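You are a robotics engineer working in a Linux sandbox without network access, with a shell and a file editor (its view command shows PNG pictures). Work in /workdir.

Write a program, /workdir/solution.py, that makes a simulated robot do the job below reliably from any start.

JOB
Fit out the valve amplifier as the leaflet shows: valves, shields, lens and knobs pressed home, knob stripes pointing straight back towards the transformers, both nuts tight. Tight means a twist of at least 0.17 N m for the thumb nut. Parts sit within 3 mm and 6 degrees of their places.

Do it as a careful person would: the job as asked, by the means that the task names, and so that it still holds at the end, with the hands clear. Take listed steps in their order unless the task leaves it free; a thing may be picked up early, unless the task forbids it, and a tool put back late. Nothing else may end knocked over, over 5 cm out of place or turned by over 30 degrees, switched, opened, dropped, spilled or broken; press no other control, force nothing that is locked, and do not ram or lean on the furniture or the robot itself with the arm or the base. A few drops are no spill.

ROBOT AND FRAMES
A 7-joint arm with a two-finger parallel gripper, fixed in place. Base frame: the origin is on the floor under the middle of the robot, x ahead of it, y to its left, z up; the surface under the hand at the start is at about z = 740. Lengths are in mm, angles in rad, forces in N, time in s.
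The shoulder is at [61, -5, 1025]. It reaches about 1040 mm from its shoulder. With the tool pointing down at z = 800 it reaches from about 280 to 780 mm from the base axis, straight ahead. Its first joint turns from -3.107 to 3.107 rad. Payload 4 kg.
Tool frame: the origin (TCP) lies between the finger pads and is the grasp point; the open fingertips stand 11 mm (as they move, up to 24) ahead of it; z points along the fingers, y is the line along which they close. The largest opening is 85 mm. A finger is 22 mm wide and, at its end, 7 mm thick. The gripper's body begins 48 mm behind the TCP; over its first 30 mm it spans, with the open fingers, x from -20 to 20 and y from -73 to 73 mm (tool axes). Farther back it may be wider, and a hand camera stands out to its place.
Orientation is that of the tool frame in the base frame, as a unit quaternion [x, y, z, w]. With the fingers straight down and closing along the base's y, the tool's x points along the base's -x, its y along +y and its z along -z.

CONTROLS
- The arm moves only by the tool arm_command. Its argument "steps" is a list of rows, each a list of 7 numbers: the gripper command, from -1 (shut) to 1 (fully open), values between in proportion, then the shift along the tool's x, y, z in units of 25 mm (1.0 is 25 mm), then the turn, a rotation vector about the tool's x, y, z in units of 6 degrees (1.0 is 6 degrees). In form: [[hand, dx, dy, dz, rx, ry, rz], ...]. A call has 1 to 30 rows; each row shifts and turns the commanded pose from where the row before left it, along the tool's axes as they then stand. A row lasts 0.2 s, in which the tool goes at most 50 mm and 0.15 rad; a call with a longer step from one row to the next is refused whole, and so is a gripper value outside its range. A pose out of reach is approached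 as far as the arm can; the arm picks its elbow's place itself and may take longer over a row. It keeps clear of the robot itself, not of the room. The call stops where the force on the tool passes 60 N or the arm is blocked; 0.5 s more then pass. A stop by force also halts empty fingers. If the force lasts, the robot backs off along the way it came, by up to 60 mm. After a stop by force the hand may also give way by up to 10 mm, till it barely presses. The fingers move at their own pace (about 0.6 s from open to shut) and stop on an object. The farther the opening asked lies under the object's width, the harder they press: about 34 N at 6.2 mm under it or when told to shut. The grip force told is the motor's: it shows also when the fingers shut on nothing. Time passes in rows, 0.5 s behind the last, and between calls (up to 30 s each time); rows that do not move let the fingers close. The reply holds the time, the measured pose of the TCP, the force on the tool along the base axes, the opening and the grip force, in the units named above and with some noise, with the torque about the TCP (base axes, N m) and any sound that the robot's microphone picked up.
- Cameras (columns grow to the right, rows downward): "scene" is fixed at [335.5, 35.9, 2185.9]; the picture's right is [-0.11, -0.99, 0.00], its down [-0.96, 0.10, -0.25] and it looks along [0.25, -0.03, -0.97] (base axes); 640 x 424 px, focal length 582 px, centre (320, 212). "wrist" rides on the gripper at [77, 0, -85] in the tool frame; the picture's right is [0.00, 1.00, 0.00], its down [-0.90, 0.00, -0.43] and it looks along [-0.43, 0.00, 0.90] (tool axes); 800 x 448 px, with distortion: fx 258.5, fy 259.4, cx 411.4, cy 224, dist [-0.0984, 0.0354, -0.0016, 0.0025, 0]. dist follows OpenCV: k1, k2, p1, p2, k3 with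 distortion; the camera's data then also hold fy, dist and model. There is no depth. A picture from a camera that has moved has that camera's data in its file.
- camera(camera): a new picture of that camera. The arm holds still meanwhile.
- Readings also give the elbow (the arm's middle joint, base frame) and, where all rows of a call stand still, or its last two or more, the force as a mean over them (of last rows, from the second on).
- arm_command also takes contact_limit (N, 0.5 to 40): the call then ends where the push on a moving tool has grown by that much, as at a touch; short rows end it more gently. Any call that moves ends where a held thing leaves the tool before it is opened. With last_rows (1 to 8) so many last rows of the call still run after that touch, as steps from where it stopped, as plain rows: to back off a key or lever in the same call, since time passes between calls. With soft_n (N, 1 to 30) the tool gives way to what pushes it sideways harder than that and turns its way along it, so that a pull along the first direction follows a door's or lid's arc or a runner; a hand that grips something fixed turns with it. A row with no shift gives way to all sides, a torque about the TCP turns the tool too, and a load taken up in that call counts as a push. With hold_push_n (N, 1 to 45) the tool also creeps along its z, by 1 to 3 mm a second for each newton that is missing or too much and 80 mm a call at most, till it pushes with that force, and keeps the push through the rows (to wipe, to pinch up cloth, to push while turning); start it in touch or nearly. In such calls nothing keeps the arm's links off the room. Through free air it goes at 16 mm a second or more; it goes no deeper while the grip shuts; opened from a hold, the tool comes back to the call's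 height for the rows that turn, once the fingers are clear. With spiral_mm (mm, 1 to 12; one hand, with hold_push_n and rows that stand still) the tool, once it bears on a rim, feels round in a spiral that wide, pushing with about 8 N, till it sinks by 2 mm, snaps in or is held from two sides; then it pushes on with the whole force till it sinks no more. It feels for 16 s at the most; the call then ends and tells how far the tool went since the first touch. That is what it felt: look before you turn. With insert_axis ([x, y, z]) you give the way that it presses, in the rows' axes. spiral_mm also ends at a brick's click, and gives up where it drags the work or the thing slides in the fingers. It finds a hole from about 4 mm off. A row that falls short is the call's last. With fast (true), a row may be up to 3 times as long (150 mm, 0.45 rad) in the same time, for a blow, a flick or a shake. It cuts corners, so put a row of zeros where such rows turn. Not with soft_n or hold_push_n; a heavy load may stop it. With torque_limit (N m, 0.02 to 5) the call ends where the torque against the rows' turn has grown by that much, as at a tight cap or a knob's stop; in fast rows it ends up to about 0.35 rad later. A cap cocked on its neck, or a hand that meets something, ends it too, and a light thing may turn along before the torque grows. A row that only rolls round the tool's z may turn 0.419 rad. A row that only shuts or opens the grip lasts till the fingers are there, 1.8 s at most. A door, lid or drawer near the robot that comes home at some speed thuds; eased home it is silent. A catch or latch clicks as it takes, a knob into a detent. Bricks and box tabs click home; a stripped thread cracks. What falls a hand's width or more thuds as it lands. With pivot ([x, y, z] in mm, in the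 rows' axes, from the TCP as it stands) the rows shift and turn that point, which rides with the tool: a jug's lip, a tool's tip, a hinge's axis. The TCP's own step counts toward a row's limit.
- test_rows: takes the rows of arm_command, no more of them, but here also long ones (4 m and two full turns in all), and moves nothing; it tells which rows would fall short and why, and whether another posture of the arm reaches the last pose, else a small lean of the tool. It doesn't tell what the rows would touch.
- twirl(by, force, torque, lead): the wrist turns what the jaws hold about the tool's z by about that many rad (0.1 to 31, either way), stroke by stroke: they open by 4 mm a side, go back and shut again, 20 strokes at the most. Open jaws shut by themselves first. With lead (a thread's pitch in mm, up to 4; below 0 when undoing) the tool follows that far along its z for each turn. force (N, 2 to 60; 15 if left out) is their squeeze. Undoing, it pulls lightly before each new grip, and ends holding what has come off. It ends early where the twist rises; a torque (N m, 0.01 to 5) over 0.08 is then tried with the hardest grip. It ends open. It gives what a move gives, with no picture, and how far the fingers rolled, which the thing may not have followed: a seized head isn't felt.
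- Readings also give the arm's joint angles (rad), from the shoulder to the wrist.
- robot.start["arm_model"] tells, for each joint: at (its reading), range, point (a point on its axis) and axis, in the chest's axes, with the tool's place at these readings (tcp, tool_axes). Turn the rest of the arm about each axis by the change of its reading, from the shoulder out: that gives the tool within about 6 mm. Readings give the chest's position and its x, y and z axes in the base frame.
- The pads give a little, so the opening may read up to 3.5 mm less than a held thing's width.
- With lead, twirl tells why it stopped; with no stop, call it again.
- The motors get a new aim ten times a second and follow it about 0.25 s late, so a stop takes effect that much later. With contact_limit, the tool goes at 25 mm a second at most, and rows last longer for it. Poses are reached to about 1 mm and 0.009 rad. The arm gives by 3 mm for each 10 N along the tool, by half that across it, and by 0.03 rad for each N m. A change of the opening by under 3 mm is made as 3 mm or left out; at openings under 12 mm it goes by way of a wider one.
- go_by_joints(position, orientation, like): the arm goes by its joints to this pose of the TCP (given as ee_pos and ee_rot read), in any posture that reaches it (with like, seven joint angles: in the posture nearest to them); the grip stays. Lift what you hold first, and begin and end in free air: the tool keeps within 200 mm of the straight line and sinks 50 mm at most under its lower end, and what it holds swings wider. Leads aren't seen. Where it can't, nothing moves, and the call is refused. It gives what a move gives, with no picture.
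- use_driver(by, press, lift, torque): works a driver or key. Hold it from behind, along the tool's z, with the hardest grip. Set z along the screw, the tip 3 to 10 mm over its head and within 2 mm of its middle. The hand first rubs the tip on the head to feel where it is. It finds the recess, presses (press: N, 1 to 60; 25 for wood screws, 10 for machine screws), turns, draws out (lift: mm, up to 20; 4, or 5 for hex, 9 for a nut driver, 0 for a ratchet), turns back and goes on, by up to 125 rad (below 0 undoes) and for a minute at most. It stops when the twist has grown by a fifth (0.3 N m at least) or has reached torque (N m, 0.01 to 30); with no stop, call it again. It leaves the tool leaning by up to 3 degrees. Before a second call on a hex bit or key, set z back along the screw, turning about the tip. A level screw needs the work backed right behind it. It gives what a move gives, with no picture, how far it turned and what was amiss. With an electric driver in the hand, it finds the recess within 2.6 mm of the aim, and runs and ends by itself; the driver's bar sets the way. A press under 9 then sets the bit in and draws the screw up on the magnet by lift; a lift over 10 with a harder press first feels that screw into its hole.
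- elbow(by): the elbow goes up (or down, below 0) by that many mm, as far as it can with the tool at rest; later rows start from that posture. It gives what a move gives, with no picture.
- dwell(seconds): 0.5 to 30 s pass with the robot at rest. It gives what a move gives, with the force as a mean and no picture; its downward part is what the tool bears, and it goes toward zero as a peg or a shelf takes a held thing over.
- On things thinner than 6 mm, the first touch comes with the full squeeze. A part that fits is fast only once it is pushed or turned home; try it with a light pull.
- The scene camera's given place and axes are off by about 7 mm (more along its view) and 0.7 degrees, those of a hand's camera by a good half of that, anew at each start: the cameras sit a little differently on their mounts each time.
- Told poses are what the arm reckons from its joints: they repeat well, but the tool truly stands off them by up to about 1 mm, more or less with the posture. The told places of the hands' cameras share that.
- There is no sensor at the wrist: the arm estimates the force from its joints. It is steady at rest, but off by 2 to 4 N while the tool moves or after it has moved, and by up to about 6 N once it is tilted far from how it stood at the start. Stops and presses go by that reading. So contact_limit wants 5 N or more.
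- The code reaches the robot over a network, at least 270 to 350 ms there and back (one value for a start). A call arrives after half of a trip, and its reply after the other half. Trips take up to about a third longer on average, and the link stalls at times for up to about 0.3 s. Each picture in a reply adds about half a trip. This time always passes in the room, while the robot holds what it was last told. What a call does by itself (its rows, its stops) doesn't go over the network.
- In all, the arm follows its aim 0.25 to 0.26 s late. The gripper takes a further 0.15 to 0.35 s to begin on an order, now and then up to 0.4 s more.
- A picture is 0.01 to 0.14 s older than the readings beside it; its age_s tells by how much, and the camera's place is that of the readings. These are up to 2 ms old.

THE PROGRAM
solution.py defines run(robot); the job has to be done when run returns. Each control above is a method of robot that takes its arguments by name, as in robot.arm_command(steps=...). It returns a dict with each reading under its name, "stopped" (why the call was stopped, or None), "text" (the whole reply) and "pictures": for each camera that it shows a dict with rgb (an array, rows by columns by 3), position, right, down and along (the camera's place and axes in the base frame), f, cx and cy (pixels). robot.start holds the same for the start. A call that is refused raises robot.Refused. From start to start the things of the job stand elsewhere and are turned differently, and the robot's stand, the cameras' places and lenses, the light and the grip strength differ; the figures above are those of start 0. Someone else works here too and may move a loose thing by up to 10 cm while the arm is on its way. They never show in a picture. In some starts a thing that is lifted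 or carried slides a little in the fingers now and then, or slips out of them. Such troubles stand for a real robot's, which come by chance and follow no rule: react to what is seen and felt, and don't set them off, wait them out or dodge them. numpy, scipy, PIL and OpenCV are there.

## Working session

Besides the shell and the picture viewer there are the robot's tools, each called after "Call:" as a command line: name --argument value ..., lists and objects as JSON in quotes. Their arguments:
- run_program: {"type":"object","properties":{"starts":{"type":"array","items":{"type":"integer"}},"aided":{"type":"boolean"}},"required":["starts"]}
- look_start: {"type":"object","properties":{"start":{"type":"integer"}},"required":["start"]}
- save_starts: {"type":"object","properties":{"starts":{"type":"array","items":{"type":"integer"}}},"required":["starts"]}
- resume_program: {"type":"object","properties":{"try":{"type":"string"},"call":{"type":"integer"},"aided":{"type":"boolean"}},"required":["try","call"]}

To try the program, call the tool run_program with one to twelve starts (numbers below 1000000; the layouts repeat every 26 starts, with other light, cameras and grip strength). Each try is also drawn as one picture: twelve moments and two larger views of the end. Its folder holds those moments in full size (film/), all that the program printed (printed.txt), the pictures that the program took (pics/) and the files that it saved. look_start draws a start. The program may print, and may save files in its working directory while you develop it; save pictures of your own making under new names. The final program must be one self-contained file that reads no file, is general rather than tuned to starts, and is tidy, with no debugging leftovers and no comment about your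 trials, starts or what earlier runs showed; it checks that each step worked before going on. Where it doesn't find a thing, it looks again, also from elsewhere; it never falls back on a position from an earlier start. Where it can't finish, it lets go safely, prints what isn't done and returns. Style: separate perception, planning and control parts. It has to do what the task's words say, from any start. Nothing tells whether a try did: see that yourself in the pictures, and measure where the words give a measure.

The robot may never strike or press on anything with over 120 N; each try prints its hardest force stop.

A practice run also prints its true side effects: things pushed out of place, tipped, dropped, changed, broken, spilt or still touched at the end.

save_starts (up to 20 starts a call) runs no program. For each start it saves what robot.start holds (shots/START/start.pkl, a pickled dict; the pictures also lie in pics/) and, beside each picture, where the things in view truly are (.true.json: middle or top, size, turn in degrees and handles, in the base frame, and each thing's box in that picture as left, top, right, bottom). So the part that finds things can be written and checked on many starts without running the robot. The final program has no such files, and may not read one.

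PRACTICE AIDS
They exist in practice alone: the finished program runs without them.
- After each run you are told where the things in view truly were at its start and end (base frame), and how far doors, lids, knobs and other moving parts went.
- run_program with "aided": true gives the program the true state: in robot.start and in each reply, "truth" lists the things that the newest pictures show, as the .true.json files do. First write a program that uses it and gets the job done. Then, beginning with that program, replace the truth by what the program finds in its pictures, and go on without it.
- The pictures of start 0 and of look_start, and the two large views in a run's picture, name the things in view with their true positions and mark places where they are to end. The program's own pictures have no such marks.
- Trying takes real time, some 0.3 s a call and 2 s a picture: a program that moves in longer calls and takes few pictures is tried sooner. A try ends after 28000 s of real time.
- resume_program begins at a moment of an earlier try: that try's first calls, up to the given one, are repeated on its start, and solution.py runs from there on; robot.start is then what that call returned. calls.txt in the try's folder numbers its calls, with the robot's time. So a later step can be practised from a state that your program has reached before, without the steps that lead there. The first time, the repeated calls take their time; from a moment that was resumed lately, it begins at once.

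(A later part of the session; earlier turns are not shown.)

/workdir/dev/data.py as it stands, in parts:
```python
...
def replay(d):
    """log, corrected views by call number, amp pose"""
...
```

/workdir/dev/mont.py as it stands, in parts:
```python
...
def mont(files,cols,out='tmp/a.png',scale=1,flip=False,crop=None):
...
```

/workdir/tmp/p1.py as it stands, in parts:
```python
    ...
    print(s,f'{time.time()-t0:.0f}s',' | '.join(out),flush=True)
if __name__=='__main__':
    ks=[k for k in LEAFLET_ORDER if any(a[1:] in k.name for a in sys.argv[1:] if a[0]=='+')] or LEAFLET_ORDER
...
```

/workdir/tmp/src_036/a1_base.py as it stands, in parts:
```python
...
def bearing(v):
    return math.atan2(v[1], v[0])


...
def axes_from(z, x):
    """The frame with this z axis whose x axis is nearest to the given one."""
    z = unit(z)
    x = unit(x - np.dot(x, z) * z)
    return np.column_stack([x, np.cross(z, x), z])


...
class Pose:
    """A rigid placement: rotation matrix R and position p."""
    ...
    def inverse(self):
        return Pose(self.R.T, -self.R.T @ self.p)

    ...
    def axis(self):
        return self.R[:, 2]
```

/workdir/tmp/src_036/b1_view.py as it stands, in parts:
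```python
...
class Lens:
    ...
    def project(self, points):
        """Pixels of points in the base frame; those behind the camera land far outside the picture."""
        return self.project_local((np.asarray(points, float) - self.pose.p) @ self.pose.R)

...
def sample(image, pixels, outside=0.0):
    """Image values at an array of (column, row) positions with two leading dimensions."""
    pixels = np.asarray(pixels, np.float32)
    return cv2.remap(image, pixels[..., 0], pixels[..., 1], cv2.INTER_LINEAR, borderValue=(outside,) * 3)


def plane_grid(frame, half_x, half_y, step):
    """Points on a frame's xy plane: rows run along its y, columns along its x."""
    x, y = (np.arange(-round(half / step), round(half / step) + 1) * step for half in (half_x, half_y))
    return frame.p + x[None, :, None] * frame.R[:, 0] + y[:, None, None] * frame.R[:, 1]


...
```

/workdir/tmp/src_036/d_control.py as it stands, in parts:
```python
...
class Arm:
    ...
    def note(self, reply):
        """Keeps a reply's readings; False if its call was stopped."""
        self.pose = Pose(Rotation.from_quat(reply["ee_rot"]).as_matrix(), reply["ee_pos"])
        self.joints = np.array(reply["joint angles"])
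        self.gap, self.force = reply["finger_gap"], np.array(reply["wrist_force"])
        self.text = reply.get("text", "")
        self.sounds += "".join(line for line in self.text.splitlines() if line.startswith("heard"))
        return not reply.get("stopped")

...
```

```bash
cd /workdir; cat src/c2_plan.py src/c3_planner.py
```

```text
# ---- Room for the hand ----

TRAVEL_Z = 1000.0       # the TCP's height on the way between things
EASY_REACH = 712.0      # from the shoulder to the wrist, with some bend left in the elbow
LIFT = 30.0             # a hold is entered and left in a straight line over at least this far


@functools.cache
def hand_points(opening):
    """Points on the fingertips, and on the rest of the hand."""
    pieces = finger_pieces(opening)
    return (both_sides(np.vstack([loft_points(piece, 3.7) for piece in pieces[:2]])).astype(np.float32),
            np.vstack([both_sides(loft_points(piece, 10)) for piece in pieces[2:]]
                      + [loft_points(piece, 13) for piece in HAND_PIECES + WRIST_PIECES]).astype(np.float32))


@functools.cache
def pad_corners(opening):
    return both_sides(loft_points(finger_pieces(opening)[0]))


def stays_over(room, poses, points, margin, gap):
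    """For each pose, whether these points stay a gap over all that is within a margin."""
    R, p = np.array([pose.R for pose in poses], np.float32), np.array([pose.p for pose in poses], np.float32)
    points = points @ R.reshape(-1, 3, 3).transpose(0, 2, 1) + p.reshape(-1, 1, 3)
    return np.all(points[..., 2] >= room.at(points, margin) + gap, axis=1)


def hand_is_clear(room, poses, opening, roomy=False):
    tips, rest = hand_points(round(opening))
    clear = stays_over(room, poses, tips, 5 if roomy else 2, 1.4)
    clear[clear] = stays_over(room, list(itertools.compress(poses, clear)), rest, *((14, 9) if roomy else (8, 4)))
    return clear


def way_out(tool):
    """The steepest way up along which the pads slide off what they held."""
    return unit(Z - tool.R[2, 1] * tool.R[:, 1])


def between(a, b, share):
    rotation = Rotation.from_matrix(b.R @ a.R.T).as_rotvec()
    return a.turned(rotation * share, a.p).shifted((b.p - a.p) * share)


# ---- Ways to hold a part ----

PAD_SPOTS = [(0, 4.5), (0, 8), (0, 13), (0, 19), (-7, 4.5), (7, 4.5)]      # across a pad, and back from its tip


@dataclass(eq=False)
class Hold:
    """Where the tool takes hold of a part or lets it go."""

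    tool: Pose
    cost: float = 0.0
    opening: float = 0.0
    posture: np.ndarray = None
    way: list = None        # the poses that lead from it up to the travelling height

    def shifted(self, by):
        return replace(self, tool=self.tool.shifted(by), way=[pose.shifted(by) for pose in self.way])


def grip_frames(part):
    """Orientations of the tool whose fingers close across a part."""
    spine = part.spine
    level = unit(np.cross(Z, spine)) if abs(spine[2]) < 0.99 else part.pose.R[:, 1]
    steepest = 84 if part.kind is not GUARD else 14 if part.pose.p[2] > TABLE_Z + GUARD_REST_HEIGHT else 0
    for line in turn(spine, degrees_range(steepest, 7)) @ level:
        down = unit(line * line[2] - Z)
        for side, pitch in itertools.product((1, -1), degrees_range(67.5, 7.5) if abs(line[2]) < 0.6 else ()):
            ahead = math.cos(pitch) * down + math.sin(pitch) * np.cross(line, down)
            yield np.column_stack([np.cross(side * line, ahead), side * line, ahead])


def pressing_cost(part, R, p):
    """The added cost of tool poses for pressing a part home; inf where the fingers are in the way or far off centre."""
    slant = angle_between(R[:, 2], -part.pose.axis)
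    lowest = (p - part.pose.p) @ part.pose.axis + (pad_corners(part.kind.width) @ R.T @ part.pose.axis).min()
    off_centre = np.linalg.norm(p + 15 * R[:, 2] - part.pose.p, axis=1)
    return np.where((lowest > part.kind.sunk + 1.5) & (slant < 1.25) & (off_centre < 58), 1.2 * slant ** 2, math.inf)


def grip_options(part, frames, to_fit):
    """Holds that have a part well between the pads, whatever may stand in their way, the best first."""
    kind, spine, holds = part.kind, part.spine, []
    middle, anchors = (part.pose(kind.top * Z), [0]) if part.flat else (part.pose.p, kind.anchors)
    stretch = np.arange(kind.hold[0], kind.hold[1] + 0.1)
    tip, body = fingertip(kind.width), part.points(8.0)
    pad = pad_corners(kind.width + 8) + Z * (tip - fingertip(kind.width + 8))
    spots = np.array([(x, 0, tip - depth) for x, depth in PAD_SPOTS])
    for R in frames:
        p = (middle + np.outer(anchors, spine)[:, None] - spots @ R.T).reshape(-1, 3)
        up = way_out(Pose(R, p))
        p += np.outer(np.maximum(TABLE_Z + 2 - p[:, 2] - (pad @ R[2]).min(), 0) / up[2], up)
        x, _, z = np.moveaxis((middle + np.outer(stretch, spine) - p[:, None]) @ R, -1, 0)
        inside = np.minimum(PAD_WIDTH / 2 - np.abs(x), PAD_LENGTH / 2 - np.abs(z - tip + PAD_LENGTH / 2))
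        length, firm = np.count_nonzero(inside > 0, axis=1), inside.max(axis=1)
        lever = np.abs((inside > 0) @ stretch) / np.maximum(length, 1) / (0.8 * np.ptp(stretch) + 10)
        costs = (25 / np.maximum(length, 1) + 5 / np.maximum(firm, 0.1) + lever + 12 * R[2, 1] ** 2
                 + 0.5 * angle_between(R[:, 2], -Z) ** 2 + 0.8 * angle_between(R @ CAMERA_ON_HAND.axis, -Z) ** 2
                 + (pressing_cost(part, R, p) if to_fit else 0))
        x, _, z = np.moveaxis((body - p[:, None]) @ R, -1, 0)
        good = (length >= 7) & (firm >= 2.5) & (costs < math.inf) & ~np.any((np.abs(x) < 34) & (z < -42), axis=1)
        distinct = {tuple(np.round(p[i] / 3)): i for i in np.argsort(-costs) if good[i]}
        holds += [Hold(Pose(R, p[i]), costs[i]) for i in distinct.values()]
    return sorted(holds, key=lambda hold: hold.cost)


@dataclass
class Transfer:
    """A plan to take a part and to let it go elsewhere."""

    grip: Hold
    release: Hold
    load: Part              # the part in the tool frame

    @property
    def cost(self):
        return self.grip.cost + self.release.cost


@dataclass
class Shove:
    """A plan to move a part over the table with the fingertips, from behind it or pressing on its top."""

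    start: Hold
    end: Hold
    on_top: bool


def gaps_round(part, shifts, points):
    """For each shift of a part, how far these points lie from it, seen from above."""
    spine = part.spine[:2]
    offsets = points[:, :2] - (part.pose.p + shifts)[:, None, :2]
    along = np.clip(offsets @ spine, -part.kind.core, part.kind.core)
    return np.linalg.norm(offsets - along[..., None] * spine, axis=-1) - part.kind.radius


def lowest_spot(R, opening, side):
    """The lowest spot of one finger (side 1 or -1) or of both (side 0), from the TCP of a tool turned like this."""
    points = hand_points(round(opening))[0]
    points = points[points[:, 1] * side >= 0] @ R.T
    return points[points[:, 2] < points[:, 2].min() + 0.5].mean(axis=0)


def straddles(tool, opening, part):
    """True if the open fingers stand on either side of a part, and low enough to catch it."""
    x, y, _ = tool.inverse()(part.pose.p + np.outer(np.linspace(*part.kind.hold, 50), part.spine)).T
    return (np.any((np.abs(x) < 8) & (np.abs(y) < opening / 2))
            and all((tool.p + lowest_spot(tool.R, opening, side))[2] < part.pose.p[2] + 2 for side in (1, -1)))


def shoving_frames(outward, step, roll_step):
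    """Orientations of the tool for shoving, each with a cost for its lean; the steps are in degrees."""
    leans = [(0, 0, roll) for roll in range(0, 360, 15)]
    leans += [(yaw, lean, roll) for lean in (15, 30, 45, 60, 68, 77) for roll in range(0, 360, roll_step)
              for yaw in [*range(-45, 45, step), *range(45, 315, 15)]]
    for yaw, lean, roll in np.radians(leans):
        yield (turn(Z, outward + yaw) @ turn(Y, math.pi - lean) @ turn(Z, roll),
               lean ** 2 + 0.3 * abs(math.sin(2 * roll)) * lean)


class Planner:
    """Chooses holds and ways for the hand."""

    def __init__(self, kin):
        self.kin = kin
        self.mishaps = []       # poses of the tool at which a hold went wrong

    def pulled_in(self, pose):
        """A pose moved towards the robot as far as is needed for easy reach."""
        wrist = pose.p - self.kin.hand * pose.axis - self.kin.shoulder
        excess = np.linalg.norm(wrist[:2]) - math.sqrt(EASY_REACH ** 2 - wrist[2] ** 2)
        return pose.shifted(-unit(wrist * [1, 1, 0]) * max(excess, 0))

    def ill_fame(self, tool):
        """The added cost of a hold that is much like some that went wrong."""
        return 1.5 * sum(np.linalg.norm(tool.p - pose.p) < 25 and np.trace(tool.R.T @ pose.R) > 2.9
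                         for pose in self.mishaps)

    def trouble_at(self, point):
        """A measure of how hard it is to work at a point: by what went wrong there, and by its distance."""
        return (sum(np.linalg.norm(point - pose.p) < 70 for pose in self.mishaps) // 3
                + np.linalg.norm(point - self.kin.shoulder) / 1000)

    def in_reach(self, holds, rise):
        """The holds from which the tool can rise so far, with a cost for working near the end of the reach."""
        p, z = (np.reshape(v, (-1, 3)) for v in ([h.tool.p for h in holds], [h.tool.axis for h in holds]))
        stretch = np.array([self.kin.stretch(p + up * Z, z) for up in (0, rise)])
        return [replace(hold, cost=hold.cost + max(most - 700, 0) / 25 + self.ill_fame(hold.tool))
                for hold, least, most in zip(holds, stretch.min(axis=0), stretch.max(axis=0))
                if least > 300 and most < self.kin.reach - 1]

    def forearm_is_clear(self, room, postures):
        joints = self.kin.forward(postures)[2]
        points = joints[:, 5, None] + np.linspace(0, 1, 8)[:, None] * (joints[:, 3] - joints[:, 5])[:, None]
        return bool(np.all(points[..., 2] - 55 > room.at(points, 40)))

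    def usable(self, holds, width, room, near, spares=(14, 10, 6)):
        """The holds that have room for the hand, with their openings, postures and full costs, roughly best first."""
        for batch in itertools.batched(sorted(holds, key=lambda hold: hold.cost), 150):
            found = []
            batch = list(itertools.compress(batch, hand_is_clear(room, [hold.tool for hold in batch], width)))
            for spare, roomy, cost in zip(spares, (True, False, False), (0, 0.6, 1.5)):
                clear = np.all([hand_is_clear(room, [hold.tool.shifted(way_out(hold.tool) * back) for hold in batch],
                                              width + spare, roomy) for back in (0, 12)], axis=0)
                for hold in itertools.compress(batch, clear):
                    posture, effort = self.kin.posture(hold.tool, near)
                    if posture is not None:
                        found.append(Hold(hold.tool, hold.cost + cost + effort, width + spare, posture))
                batch = list(itertools.compress(batch, ~clear))
            yield from sorted(found, key=lambda hold: hold.cost)

    def add_way(self, hold, room, rise, load=None):
        """Finds the way from a hold up to the travelling height; False if something is in it."""
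        low = hold.tool.shifted(way_out(hold.tool) * rise)
        highest = [up for up in np.arange(0, TRAVEL_Z - low.p[2], 10)
                   if up == 0 or self.kin.stretch(low.p + up * Z, low.axis) < EASY_REACH + 10][-1]
        straight = self.pulled_in(low.shifted((TRAVEL_Z - low.p[2]) * Z))
        backed = [self.pulled_in(straight.shifted(-back * unit(low.axis * [1, 1, 0]))) for back in (60, 120)]
        knees = [low.shifted(up * Z) for up in (highest, min(highest, 60), 0)]
        for knee, top in itertools.product(knees, [straight] + backed):
            poses = [between(a, b, share) for a, b in ((low, knee), (knee, top)) for share in np.linspace(0, 1, 14)]
            if (hand_is_clear(room, poses, hold.opening).all() and hand_is_clear(room, [top], FULL_OPENING, True)[0]
                    and (not load or stays_over(room, poses[15:], load.points(4.0), 2, 1).all())
                    and self.kin.posture(top)[0] is not None):
                hold.way = [low, knee, top]
                return self.forearm_is_clear(room, hold.posture)
        return False

    def grips(self, part, room, near, to_fit=False, like=None):
        """Usable holds of a part, roughly from the best on; with like, only those turned much like that pose."""
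        frames = [R for R in grip_frames(part) if like is None or np.trace(R.T @ like.R) > 2.94]
        return self.usable(self.in_reach(grip_options(part, frames, to_fit), LIFT), part.kind.width, room, near)

    def releases(self, load, targets, room, rise, near):
        """Usable holds that have a load at one of the target poses, the best first."""
        holds = [Hold(target @ load.pose.inverse()) for target in targets]
        return list(self.usable(self.in_reach(holds, rise), load.kind.width, room, near))

    def transfer(self, grips, targets, room, rise, breadth):
        """The cheapest transfer by one of the (hold, part) pairs to a pose that targets gives for its load, or None."""
        plans = []
        for count, (grip, part) in enumerate(grips):
            best = min((plan.cost for plan in plans), default=math.inf)
            if count > 40 * breadth or len(plans) > 3 * breadth or (count > 10 and grip.cost > best):
                break
            load = Part(part.kind, grip.tool.inverse() @ part.pose)
            releases = self.releases(load, targets(load), room, rise, grip.posture)
            if releases and self.add_way(grip, room, LIFT, load):
                plans += [Transfer(grip, release, load) for release in releases[:3]]
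        plans.sort(key=lambda plan: plan.cost)
        return next((plan for plan in plans if self.add_way(plan.release, room, rise, plan.load)), None)

    def fitting(self, bench, part, place, near, like=None):
        """A transfer of a part straight to its place, or None."""
        room = bench.room(without=[part, bench.fitted.get((SMALL, place))])
        seats = [bench.seat(part.kind, place, yaw) for yaw in part.kind.yaws]
        grips = ((grip, part) for grip in self.grips(part, room, near, True, like))
        return self.transfer(grips, lambda _: seats, room, part.kind.rise, 40)

    def screwing(self, bench, place, near):
        """The most upright hold from which the wrist can screw a nut down its stud, or None."""
        room, nut = bench.room(without=[bench.fitted.get((NUT, place))]), bench.seat(NUT, place).p
        outward = heading(bearing(nut - self.kin.shoulder))
        for lean in np.radians(np.arange(0, 20, 1.0)):
            z = outward * math.sin(lean) - Z * math.cos(lean)
            tip = nut + z * (NUT.top - 2 - 23 * math.sin(lean))
            frames = axes_from(z, outward) @ turn(Z, degrees_range(150, 30))
            holds = [Hold(Pose(R, tip - z * fingertip(NUT.width))) for R in frames]
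            for hold in self.usable(self.in_reach(holds, 6), NUT.width, room, near, spares=(14, 14)):
                if self.add_way(hold, room, 16):
                    return hold
        return None

    def free_spots(self, bench, room, count):
        """Spots in easy reach with the most bare table round them."""
        points = room.grid(TABLE_Z, 10.0)
        bare = (room.at(points, 8) < TABLE_Z + 1) & bench.on_table(points, 10)
        space = cv2.distanceTransform(bare.astype(np.uint8), cv2.DIST_L2, 5) * 10
        distance = np.linalg.norm((points - self.kin.shoulder)[..., :2], axis=-1)
        merit = (np.minimum(space, 110) - 0.3 * np.abs(distance - 480)
                 - 0.02 * np.linalg.norm(points - bench.amp.p, axis=-1))
        for _ in range(count):
            spot = points.reshape(-1, 3)[merit.argmax()]
            merit[np.linalg.norm(points - spot, axis=-1) < 120] = -np.inf
            yield spot

    def laying_down(self, bench, load, spots, room, slope=0.0):
        """Poses in which a load may be laid down at these spots, with the fingers just clear of the table.

        A lying part has its top towards the robot, raised by a slope.
        """
        kind, poses = load.kind, []
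        body, pads = surface(kind, 2.0)[0], load.pose.inverse()(pad_corners(kind.width))
        spin = Pose(turn(Y, -slope) @ turn(Z, -bearing(load.pose.R[2])) if kind.lying else np.eye(3), np.zeros(3))
        for spot, offset in itertools.product(spots, degrees_range(90 if kind.lying else 165, 30)):
            pose = resting_pose(kind, *spot[:2], bearing(self.kin.shoulder - spot) + offset) @ spin
            lowest = pose(body)[:, 2].min()
            gap = np.clip(lowest - pose(pads)[:, 2].min() + 2.5, 1, 10)
            if room.at(pose(body), 8).max() < TABLE_Z + 1 and bench.on_table(pose(body), 20).all():
                poses.append(pose.shifted(Z * (TABLE_Z + gap - lowest)))
        return poses

    def putting_down(self, bench, load, near):
        """Holds that lay a load on a free spot, as flat as the grip allows."""
        room = bench.room()
        spots = list(self.free_spots(bench, room, 4))
        for slope in np.radians([0, 15, 30, 45, 60]):
            releases = self.releases(load, self.laying_down(bench, load, spots, room, slope), room, LIFT, near)
            yield from itertools.islice((hold for hold in releases if self.add_way(hold, room, LIFT, load)), 3)

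    def gathering_grips(self, part, room, full_room, near, like):
        """Wide holds, askew to a part or off its middle, that bring it into line as the fingers shut.

        Each comes with the part as it then lies.
        """
        sideways = unit(np.cross(Z, part.spine if part.kind.long else part.pose.p - self.kin.shoulder))
        moves = [(skew, 0) for skew in (12, 24, 36, 45)] * part.kind.long
        moves += itertools.product((0, 12, -12) if part.kind.long else (0,), (10, 20))
        for sign, (skew, offset) in itertools.product((1, -1), moves):
            pose = part.pose.turned(Z * math.radians(sign * skew), part.pose.p).shifted(sign * offset * sideways)
            moved = Part(part.kind, pose)
            points = moved.points(4.0)
            if np.any(room.at(points) > points[:, 2] + 3):
                continue
            for grip in itertools.islice(self.grips(moved, room, near, like=like), 100):
                tools = [grip.tool.shifted(way_out(grip.tool) * back) for back in (0, 12)]
                swept = itertools.takewhile(lambda opening: hand_is_clear(room, tools, opening).all(),
                                            np.arange(grip.opening, FULL_OPENING, 5))
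                opening = next((wider for opening, wider in itertools.pairwise(swept)
                                if hand_is_clear(full_room, tools, opening).all()), None)
                if opening and straddles(grip.tool, opening, part):
                    yield replace(grip, opening=opening, cost=grip.cost + abs(skew) / 14 + offset / 8), moved

    def fetching(self, bench, part, near, like=None):
        """A transfer of a part to where it is easy to take, or None."""
        room = bench.room(without=[part])
        spots = list(self.free_spots(bench, room, 2))

        def plan(grips):
            return self.transfer(grips, lambda load: self.laying_down(bench, load, spots, room), room, LIFT, 10)

        plans = [plan((grip, part) for grip in self.grips(part, room, near, like=like))]
        if not plans[0] or plans[0].grip.cost > 7:
            grips = self.gathering_grips(part, room, bench.room(), near, like)
            plans.append(plan(sorted(grips, key=lambda grip: grip[0].cost)))
        return min(filter(None, plans), key=lambda plan: plan.cost, default=None)

    def useful_shifts(self, bench, part, room):
        """Shifts over the table that leave a part easier to take, as (gain, direction, length, on top)."""
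        grid = plane_grid(Pose(np.eye(3), part.pose.p), 300, 300, 4.0).reshape(-1, 3)
        heights = np.where(bench.on_table(grid), room.at(grid) - TABLE_Z, 40)
        points, wanted = grid[heights > 3], 22 + 0.6 * heights[heights > 3].clip(0, 120)
        for offset in degrees_range(180, 15)[1:]:
            direction, lengths = heading(bearing(part.spine) + offset), np.arange(0, 151, 5.0)
            shifts = np.outer(lengths, direction)
            gaps = gaps_round(part, shifts, points)
            far = np.linalg.norm((part.pose.p + shifts - self.kin.shoulder)[:, :2], axis=1)
            trouble = (np.maximum(wanted - gaps, 0).max(axis=1, initial=0) / 25
                       + np.maximum(30 - gaps.min(axis=1, initial=30), 0) / 25 + np.maximum(far - 650, 0) / 70)
            free = np.logical_and.accumulate(np.all(gaps > np.minimum(gaps[0], 3) - 3, axis=1))
            gains = np.where(free, trouble[0] - trouble - lengths / 300, 0)
            askew = abs(math.sin(2 * offset)) if part.kind.lying else 0
            for on_top, most in ((False, 150), (False, 50), (True, 15)):
                best = gains[lengths <= most].argmax()
                if gains[best] > 0.1 and (part.kind.lying or not on_top):
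                    yield gains[best] * (1 - 0.6 * askew) * (0.6 if on_top else 1), direction, lengths[best], on_top

    def holds_on_top(self, part, along, opening):
        """Holds with the shut fingers, or with one of the open ones, on a lying part this far from its middle."""
        top = part.pose(along * Z) + part.kind.width / 2 * Z
        frames = shoving_frames(bearing(top - self.kin.shoulder), 3, 90)
        return self.in_reach([Hold(Pose(R, top - lowest_spot(R, opening, side)), cost)
                              for R, cost in frames for side in ((1, -1) if opening else (0,))], LIFT)

    def holds_behind(self, part, point, direction, full_room):
        """Holds with the shut fingers low over the table, close behind a point of a part."""
        holds, behind = [], []
        low = TABLE_Z + 0.5 * part.kind.radius if part.kind.lying else max(TABLE_Z + 3, point[2] - 9)
        for R, cost in shoving_frames(bearing(point - self.kin.shoulder), 5, 45):
            height = low - lowest_spot(R, 0, 0)[2]
            nose = R[:, 2] * min((point[2] - height) / R[2, 2], fingertip(0))
            holds.append(Hold(Pose(R, point - nose).at_height(height), cost))
        holds = self.in_reach(holds, 0)
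        for back in part.kind.radius + np.arange(10, 70, 4):
            tools = [hold.tool.shifted(-direction * back) for hold in holds]
            clear = hand_is_clear(full_room, tools, 0)
            behind += [Hold(tool.shifted(-2 * direction), hold.cost + back / 50)
                       for hold, tool in itertools.compress(zip(holds, tools), clear)]
            holds = list(itertools.compress(holds, ~clear))
        return self.in_reach(behind, LIFT)

    def guard_swings(self, guard, room):
        """Pulls off the guard's middle that swing one end towards the robot, as (point, direction, length)."""
        across = unit(np.cross(Z, guard.spine))
        direction = across * np.sign(across @ (self.kin.shoulder - guard.pose.p))
        nearer = guard.spine * np.sign(guard.spine @ (self.kin.shoulder - guard.pose.p))
        pivot = guard.pose.p - GUARD_REST_BLOCKS[1][0] * nearer
        for angle, along in itertools.product(np.radians([40, 28, 16]), (40, 100)):
            swung = Part(GUARD, guard.pose.turned(unit(np.cross(nearer, direction)) * angle, pivot))
            if room.at(swung.points(4.0), 3).max() <= TABLE_Z + GUARD_REST_HEIGHT:
                point = guard.pose.p + along * nearer
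                yield point, direction, np.linalg.norm(point - pivot) * math.tan(angle)

    def shoving(self, bench, part, near):
        """A shove that leaves a part easier to take, or None."""
        room, full_room = bench.room(without=[part]), bench.room()

        def best(holds, opening, room):
            return list(itertools.islice(self.usable(holds, opening, room, near, (0, 0)), 40))

        @functools.cache
        def starts_on_top(along):
            return [hold for opening in (0, 40, 80)
                    for hold in best(self.holds_on_top(part, along, opening), opening, room)]

        def pushes(point, direction, length):
            for start in best(self.holds_behind(part, point, direction, full_room), 0, full_room):
                free = stays_over(full_room, [start.tool.shifted(direction * run) for run in range(50)],
                                  hand_points(0)[0], 0, 0)
                if not free.all():
                    yield start, direction * (length + free.argmin()), False

        def drags(direction, length):
            for run, share in itertools.product((2.2 * length, 1.4 * length), (0, -0.2, 0.2, -0.4, 0.4, -0.55, 0.55)):
                along = share * part.kind.top
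                if abs(along + run * direction @ part.spine) < 0.82 * part.kind.top:    # at its very end it would tip up
                    yield from ((start, direction * run, True) for start in starts_on_top(along))

        ways = [pushes(*swing) for swing in self.guard_swings(part, room)] if part.kind is GUARD else []
        ways += [drags(direction, length) if on_top else pushes(part.pose.p, direction, length) for
                 _, direction, length, on_top in sorted(self.useful_shifts(bench, part, room), key=lambda way: -way[0])]
        for start, run, on_top in itertools.chain(*ways):
            path = [start.tool.shifted(run * share) for share in np.linspace(0, 1, 12)]
            end = Hold(path[-1], 0.0, start.opening, self.kin.posture(path[-1], start.posture)[0])
            if (end.posture is not None and hand_is_clear(room, path, start.opening).all()
                    and self.add_way(start, full_room, LIFT) and self.add_way(end, room, LIFT)):
                return Shove(start, end, on_top)
        return None

    def poses_along(self, start, goal, count):
        """The tool's poses as the joints turn evenly from one posture to another."""
        p, R, _, _ = self.kin.forward(np.linspace(start, goal, count))
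        return list(map(Pose, R, p))

    def swing_is_clear(self, start, goal, room, opening, load):
        """True if the arm keeps well away from everything on its way from one posture to another."""
        poses = self.poses_along(start, goal, 25)[1:-1]
        clouds = [*hand_points(round(opening))] + ([load.points(4.0)] if load else [])
        return (all(stays_over(room, poses, points, 14, 9).all() for points in clouds)
                and self.forearm_is_clear(room, np.linspace(start, goal, 25)[1:-1]))

    def route(self, start, goal, room, opening, load):
        """Postures to swing through from one posture to another, each swing fairly straight; or None."""
        lean_back, bend = np.eye(7)[1], np.eye(7)[3]
        for back, folded in ((0, 0), (0.15, 0), (0.2, 0.3), (0.35, 0.3), (0.45, 0.6)):
            detour = folded * bend - back * lean_back
            stops = [start, *(np.linspace(start, goal, 7)[[1, 5]] + detour if back else []), goal]
            if all(self.swing_is_clear(a, b, room, opening, load) for a, b in itertools.pairwise(stops)):
                return [q for a, b in itertools.pairwise(stops) for q in self.straight_swings(a, b)]
        return None

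    def straight_swings(self, start, goal):
        p = np.array([pose.p for pose in self.poses_along(start, goal, 9)])
        if np.linalg.norm(p - np.linspace(p[0], p[-1], 9), axis=1).max() < 110 and p[:, 2].min() > p[::8, 2].min() - 30:
            return [goal]
        middle = (start + goal) / 2
        return self.straight_swings(start, middle) + self.straight_swings(middle, goal)
```

```bash
cd /workdir; ls runs/036_start22/film; python - <<'E'
import sys; sys.path.insert(0,'.')
from dev.data import *
d='runs/036_start22'
L,V,amp=replay(d)
print(amp.p, math.degrees(bearing(amp.R[:,0])))
for n,name,a,r in L:
    if (425<=n<=442 or 472<=n<=500) and isinstance(r,dict) and 'ee_rot' in r:
        tool=Pose(Rotation.from_quat(r['ee_rot']).as_matrix(),r['ee_pos'])
        print(n,name[:6],tool.p.round(1),'ax',tool.axis.round(2),'y',tool.R[:,1].round(2),'amp',amp.inverse()(tool([0,0,17])).round(1),r['finger_gap'],np.round(r['wrist_force']),r['stopped'], [ (t['name'],t['centre']) for t in r.get('truth') or [] if 'nut' in t['name']])
E
```

```text
00_0s.png
01_110s.png
02_200s.png
03_393s.png
04_756s.png
05_1149s.png
06_1418s.png
07_1933s.png
08_2640s.png
09_3419s.png
10_3790s.png
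11_4201s.png
[674.99 -59.83 792.04] -90.00711143956357
426 arm_co [ 748.8 -380.5  835.9] ax [ 0.16 -0.36 -0.92] y [-0.98 -0.14 -0.12] amp [326.8  76.7  28.3] 43.9 [-2.  0. -2.] None [('thumb nut', [441.0, -153.0, 747.0])]
427 arm_co [ 750.1 -382.1  800.2] ax [ 0.16 -0.37 -0.92] y [-0.98 -0.14 -0.12] amp [328.5  77.9  -7.4] 43.9 [-2.  0. -2.] None [('thumb nut', [441.0, -153.0, 747.0])]
428 arm_co [ 751.9 -382.7  801.5] ax [ 0.17 -0.36 -0.92] y [-0.98 -0.14 -0.13] amp [329.   79.8  -6.1] 43.9 [-2.  0. -2.] None [('thumb nut', [441.0, -153.0, 747.0])]
429 arm_co [ 752.9 -381.8  770.2] ax [ 0.16 -0.36 -0.92] y [-0.98 -0.13 -0.12] amp [328.1  80.7 -37.4] 43.9 [-1.  0. -2.] None [('thumb nut', [441.0, -153.0, 747.0])]
430 arm_co [ 752.9 -382.1  770.8] ax [ 0.17 -0.36 -0.92] y [-0.98 -0.13 -0.12] amp [328.4  80.8 -36.8] 30.4 [-1.  0. -1.] None [('thumb nut', [441.0, -153.0, 747.0])]
431 arm_co [ 750.1 -382.8  800. ] ax [ 0.16 -0.36 -0.92] y [-0.98 -0.14 -0.12] amp [329.2  77.9  -7.6] 30.4 [-1. -0. -3.] None [('thumb nut', [441.0, -153.0, 747.0])]
432 arm_co [ 721.6 -370.3  999.9] ax [ 0.17 -0.36 -0.92] y [-0.98 -0.14 -0.12] amp [316.6  49.5 192.3] 30.4 [ 0.  0. -3.] None [('thumb nut', [441.0, -153.0, 747.0])]
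433 go_by_ [681.8 -24.3 999.9] ax [ 0.11 -0.38 -0.92] y [-0.99 -0.   -0.12] amp [-29.1   8.7 192.2] 30.4 [-2.  0. -4.] None [('thumb nut', [441.0, -153.0, 747.0])]
434 arm_co [682.5 -24.9 929.5] ax [ 0.11 -0.39 -0.91] y [-0.99  0.   -0.12] amp [-28.3   9.4 121.9] 30.4 [-2. -1. -2.] None [('thumb nut', [441.0, -153.0, 747.0])]
435 arm_co [685.5 -25.2 928.3] ax [ 0.11 -0.38 -0.92] y [-0.99 -0.   -0.12] amp [-28.1  12.4 120.7] 30.4 [-2. -0. -2.] None [('thumb nut', [441.0, -153.0, 747.0])]
436 arm_co [685.5 -25.1 929.4] ax [ 0.11 -0.38 -0.92] y [-0.99  0.   -0.12] amp [-28.3  12.4 121.7] 30.4 [-2. -0. -3.] None [('thumb nut', [441.0, -153.0, 747.0])]
437 arm_co [685.3 -24.3 902.9] ax [ 0.11 -0.39 -0.92] y [-0.99  0.   -0.12] amp [-29.   12.2  95.3] 30.4 [-1.  1. -2.] stopped in row 9: the force on the tool changed by as much as was asked; the commanded pose now lies on the row's line, as far along as the tool got [('thumb nut', [441.0, -153.0, 747.0])]
438 arm_co [685.5 -24.3 902.9] ax [ 0.11 -0.39 -0.92] y [-0.99  0.   -0.13] amp [-29.   12.5  95.3] 30.4 [-2.  0.  2.] None [('thumb nut', [441.0, -153.0, 747.0])]
439 arm_co [685.2 -24.3 902.9] ax [ 0.12 -0.38 -0.92] y [-0.99  0.   -0.13] amp [-29.   12.2  95.3] 30.4 [-3.  2.  6.] None [('thumb nut', [441.0, -153.0, 747.0])]
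440 arm_co [685.2 -24.4 902.9] ax [ 0.12 -0.38 -0.92] y [-0.99  0.   -0.13] amp [-28.9  12.2  95.3] 30.4 [-1.  1. -2.] None [('thumb nut', [441.0, -153.0, 747.0])]
441 arm_co [685.2 -24.3 902.8] ax [ 0.12 -0.38 -0.92] y [-0.99  0.   -0.13] amp [-29.   12.2  95.2] 44.5 [-1.  1. -2.] None [('thumb nut', [441.0, -153.0, 747.0])]
442 arm_co [681.6 -24.1 928.3] ax [ 0.12 -0.38 -0.92] y [-0.99  0.   -0.13] amp [-29.2   8.6 120.7] 44.5 [-2.  1. -3.] None [('thumb nut', [441.0, -153.0, 747.0])]
472 arm_co [ 416.3 -141.5  766.3] ax [ 0.01  0.   -1.  ] y [-0.89 -0.46 -0.01] amp [  81.7 -258.5  -42.7] 24.8 [ 1. -0.  0.] None []
473 arm_co [ 415.6 -141.7  796.1] ax [ 0.01  0.   -1.  ] y [-0.89 -0.46 -0.01] amp [  81.9 -259.3  -12.9] 24.8 [ 0.  0. -1.] None []
474 arm_co [ 416.7 -141.4 1000. ] ax [ 0.  0. -1.] y [-0.89 -0.45 -0.  ] amp [  81.5 -258.3  191. ] 24.8 [ 0.  0. -3.] None []
475 go_by_ [ 686.8 -171.9  999.3] ax [ 0.  0. -1.] y [-0.89 -0.45 -0.  ] amp [112.   11.8 190.3] 24.8 [-1.  0. -2.] None []
476 arm_co [ 687.1 -171.7  940.9] ax [-0. -0. -1.] y [-0.89 -0.45  0.  ] amp [111.9  12.1 131.9] 24.8 [ 0. -0. -0.] None []
477 arm_co [ 686.9 -171.7  940.4] ax [-0. -0. -1.] y [-0.89 -0.45  0.  ] amp [111.9  11.9 131.4] 24.8 [ 0. -0. -1.] None []
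478 arm_co [ 687.2 -172.9  941. ] ax [-0. -0. -1.] y [-0.89 -0.45  0.  ] amp [113.1  12.2 132. ] 24.8 [-0. -0. -1.] None []
479 arm_co [ 687.1 -172.1  928.2] ax [ 0.  0. -1.] y [-0.89 -0.46 -0.  ] amp [112.2  12.1 119.2] 24.8 [ 0.  0. -1.] stopped in row 6: the force on the tool changed by as much as was asked; the commanded pose now lies on the row's line, as far along as the tool got []
480 arm_co [ 687.  -172.1  928.2] ax [ 0. -0. -1.] y [-0.89 -0.46 -0.  ] amp [112.3  12.1 119.2] 24.8 [ 0. -0.  2.] None []
481 arm_co [ 687.2 -172.1  928.1] ax [ 0. -0. -1.] y [-0.89 -0.45  0.  ] amp [112.3  12.2 119.1] 24.8 [-0. -0.  7.] None []
482 arm_co [ 687.3 -172.   928.1] ax [ 0. -0. -1.] y [-0.89 -0.45  0.  ] amp [112.2  12.3 119.1] 24.8 [-2.  0. 10.] None []
483 arm_co [ 687.2 -172.   928.2] ax [ 0. -0. -1.] y [-0.89 -0.45  0.  ] amp [112.2  12.2 119.2] 24.8 [ 0.  1. -0.] None []
484 arm_co [ 687.6 -172.9  934.3] ax [ 0. -0. -1.] y [-0.89 -0.45  0.  ] amp [113.1  12.6 125.3] 24.8 [ 1.  0. -2.] None []
485 arm_co [ 687.8 -174.1  935.2] ax [ 0. -0. -1.] y [-0.89 -0.45  0.  ] amp [114.3  12.8 126.2] 24.8 [ 1.  1. -2.] None []
486 arm_co [ 687.6 -173.7  928.1] ax [ 0. -0. -1.] y [-0.89 -0.45  0.  ] amp [113.9  12.6 119.1] 24.8 [ 1.  0. -1.] stopped in row 5: the force on the tool changed by as much as was asked; the commanded pose now lies on the row's line, as far along as the tool got []
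487 arm_co [ 686.3 -170.6  935.3] ax [ 0. -0. -1.] y [-0.89 -0.45 -0.  ] amp [110.8  11.4 126.3] 24.8 [ 0.  1. -2.] None []
488 arm_co [ 686.5 -170.5  934.8] ax [ 0. -0. -1.] y [-0.89 -0.45  0.  ] amp [110.7  11.5 125.8] 24.8 [ 0.  1. -2.] None []
489 arm_co [ 686.3 -169.6  928.1] ax [ 0. -0. -1.] y [-0.89 -0.45  0.  ] amp [109.8  11.3 119.1] 24.8 [ 0.  1. -0.] stopped in row 4: the force on the tool changed by as much as was asked; the commanded pose now lies on the row's line, as far along as the tool got []
490 arm_co [ 688.7 -172.7  934.3] ax [ 0. -0. -1.] y [-0.89 -0.45  0.  ] amp [112.9  13.7 125.3] 24.8 [ 1.  2. -1.] None []
491 arm_co [ 688.2 -171.   935.7] ax [ 0. -0. -1.] y [-0.89 -0.45 -0.  ] amp [111.2  13.3 126.7] 24.8 [ 1.  1. -0.] None []
492 arm_co [ 688.4 -171.3  928.1] ax [ 0. -0. -1.] y [-0.89 -0.45  0.  ] amp [111.5  13.4 119.1] 24.8 [ 0.  1. -0.] stopped in row 5: the force on the tool changed by as much as was asked; the commanded pose now lies on the row's line, as far along as the tool got []
493 arm_co [ 685.9 -173.9  934.4] ax [ 0.  0. -1.] y [-0.89 -0.45 -0.  ] amp [114.   10.9 125.4] 24.8 [ 1.  1. -1.] None []
494 arm_co [ 686.6 -172.2  935.4] ax [ 0. -0. -1.] y [-0.89 -0.45 -0.  ] amp [112.4  11.7 126.4] 24.8 [ 1.  1. -1.] None []
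495 arm_co [ 686.3 -173.4  928.1] ax [ 0. -0. -1.] y [-0.89 -0.45  0.  ] amp [113.6  11.3 119.1] 24.8 [0. 0. 0.] stopped in row 5: the force on the tool changed by as much as was asked; the commanded pose now lies on the row's line, as far along as the tool got []
496 arm_co [ 687.7 -170.2  934.2] ax [ 0. -0. -1.] y [-0.89 -0.45 -0.  ] amp [110.4  12.8 125.2] 24.8 [-0.  0. -1.] None []
497 arm_co [ 687.7 -170.   933.9] ax [-0.01  0.   -1.  ] y [-0.89 -0.46  0.01] amp [110.1  12.6 124.9] 24.8 [ 0. -0. -2.] None []
498 arm_co [ 687.7 -170.4  928.1] ax [-0.  0. -1.] y [-0.89 -0.46  0.  ] amp [110.6  12.7 119.1] 24.8 [-1.  1.  0.] stopped in row 5: the force on the tool changed by as much as was asked; the commanded pose now lies on the row's line, as far along as the tool got []
499 arm_co [ 685.3 -171.6  934.3] ax [ 0. -0. -1.] y [-0.89 -0.45  0.  ] amp [111.8  10.3 125.3] 24.8 [ 0.  0. -1.] None []
500 arm_co [ 685.7 -171.5  934.9] ax [ 0. -0. -1.] y [-0.89 -0.46  0.  ] amp [111.7  10.7 125.9] 24.8 [ 1. -0. -1.] None []
```

View /workdir/runs/036_start22/film.png

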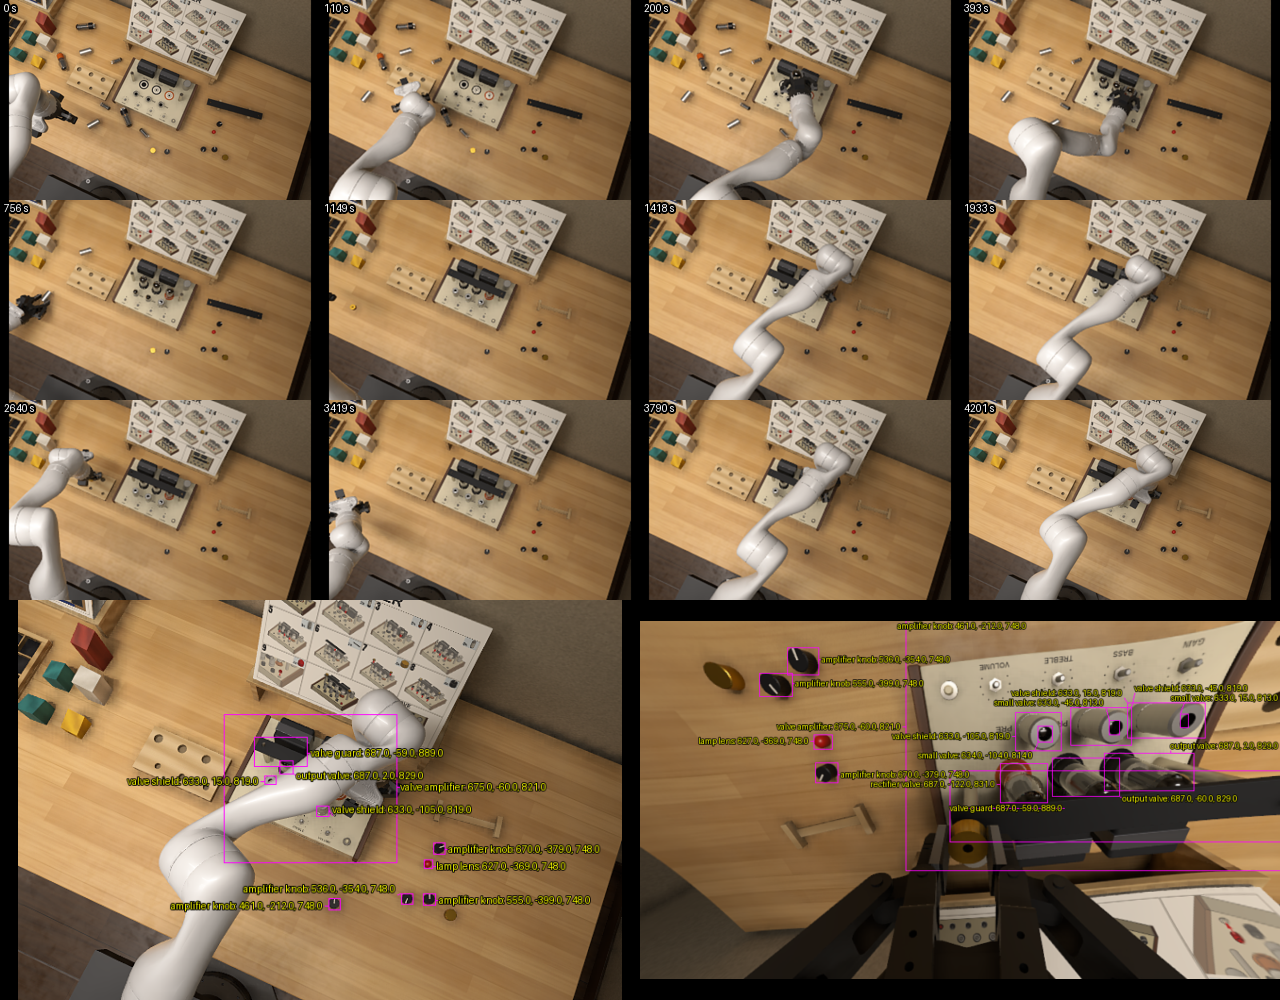

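```bash
cd /workdir; cat dev/mont.py; cat > tmp/v1.py <<'E'
import sys; sys.path.insert(0,'.')
from dev.data import *
def crop(v,p,half=24,size=200):
    eye=v.lens.pose.p; R=axes_from(eye-p,np.cross(Z,eye-p)+1e-6*X)
    g=plane_grid(Pose(R,p),half,half,2*half/size)
    return np.ascontiguousarray(sample(v.rgb,v.lens.project(g))[::-1,:,::-1])
if __name__=='__main__':
    ims=[]
    for d,items in (('runs/036_start22',[(443,453,(441,-153,747)),(456,472,(417,-141,747)),(580,599,(396,421,747))]),('runs/036_start24',[(652,668,(465,-468,750)),(679,698,(345,-451,750)),(709,728,(345,-451,750))])):
        L,V,amp=replay(d)
        for a,b,p in items:
            for n in V.calls:
                if a<=n<=b:
                    im=crop(V[n],np.array(p,float)); cv2.putText(im,str(n),(2,12),0,.45,(255,255,255),1); ims.append(im)
    print(len(ims)); mont(ims,7)
E
python tmp/v1.py
```

```text
import sys, cv2, numpy as np
def mont(files,cols,out='tmp/a.png',scale=1,flip=False,crop=None):
    ims=[]
    for f in files:
        im=cv2.imread(f) if isinstance(f,str) else f
        if flip: im=im[::-1,::-1]
        if crop: im=im[crop[1]:crop[3],crop[0]:crop[2]]
        im=cv2.resize(np.ascontiguousarray(im),None,fx=scale,fy=scale,interpolation=cv2.INTER_CUBIC if scale>1 else cv2.INTER_AREA)
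        if isinstance(f,str): cv2.putText(im,f.split('/')[-1][:-4],(3,14),0,.5,(0,255,255),1)
        ims.append(im)
    h=max(i.shape[0] for i in ims); w=max(i.shape[1] for i in ims)
    ims=[cv2.copyMakeBorder(i,0,h-i.shape[0],0,w-i.shape[1],0) for i in ims]
    while len(ims)%cols: ims.append(ims[0]*0)
    cv2.imwrite(out,np.vstack([np.hstack(ims[i:i+cols]) for i in range(0,len(ims),cols)]))
27
```

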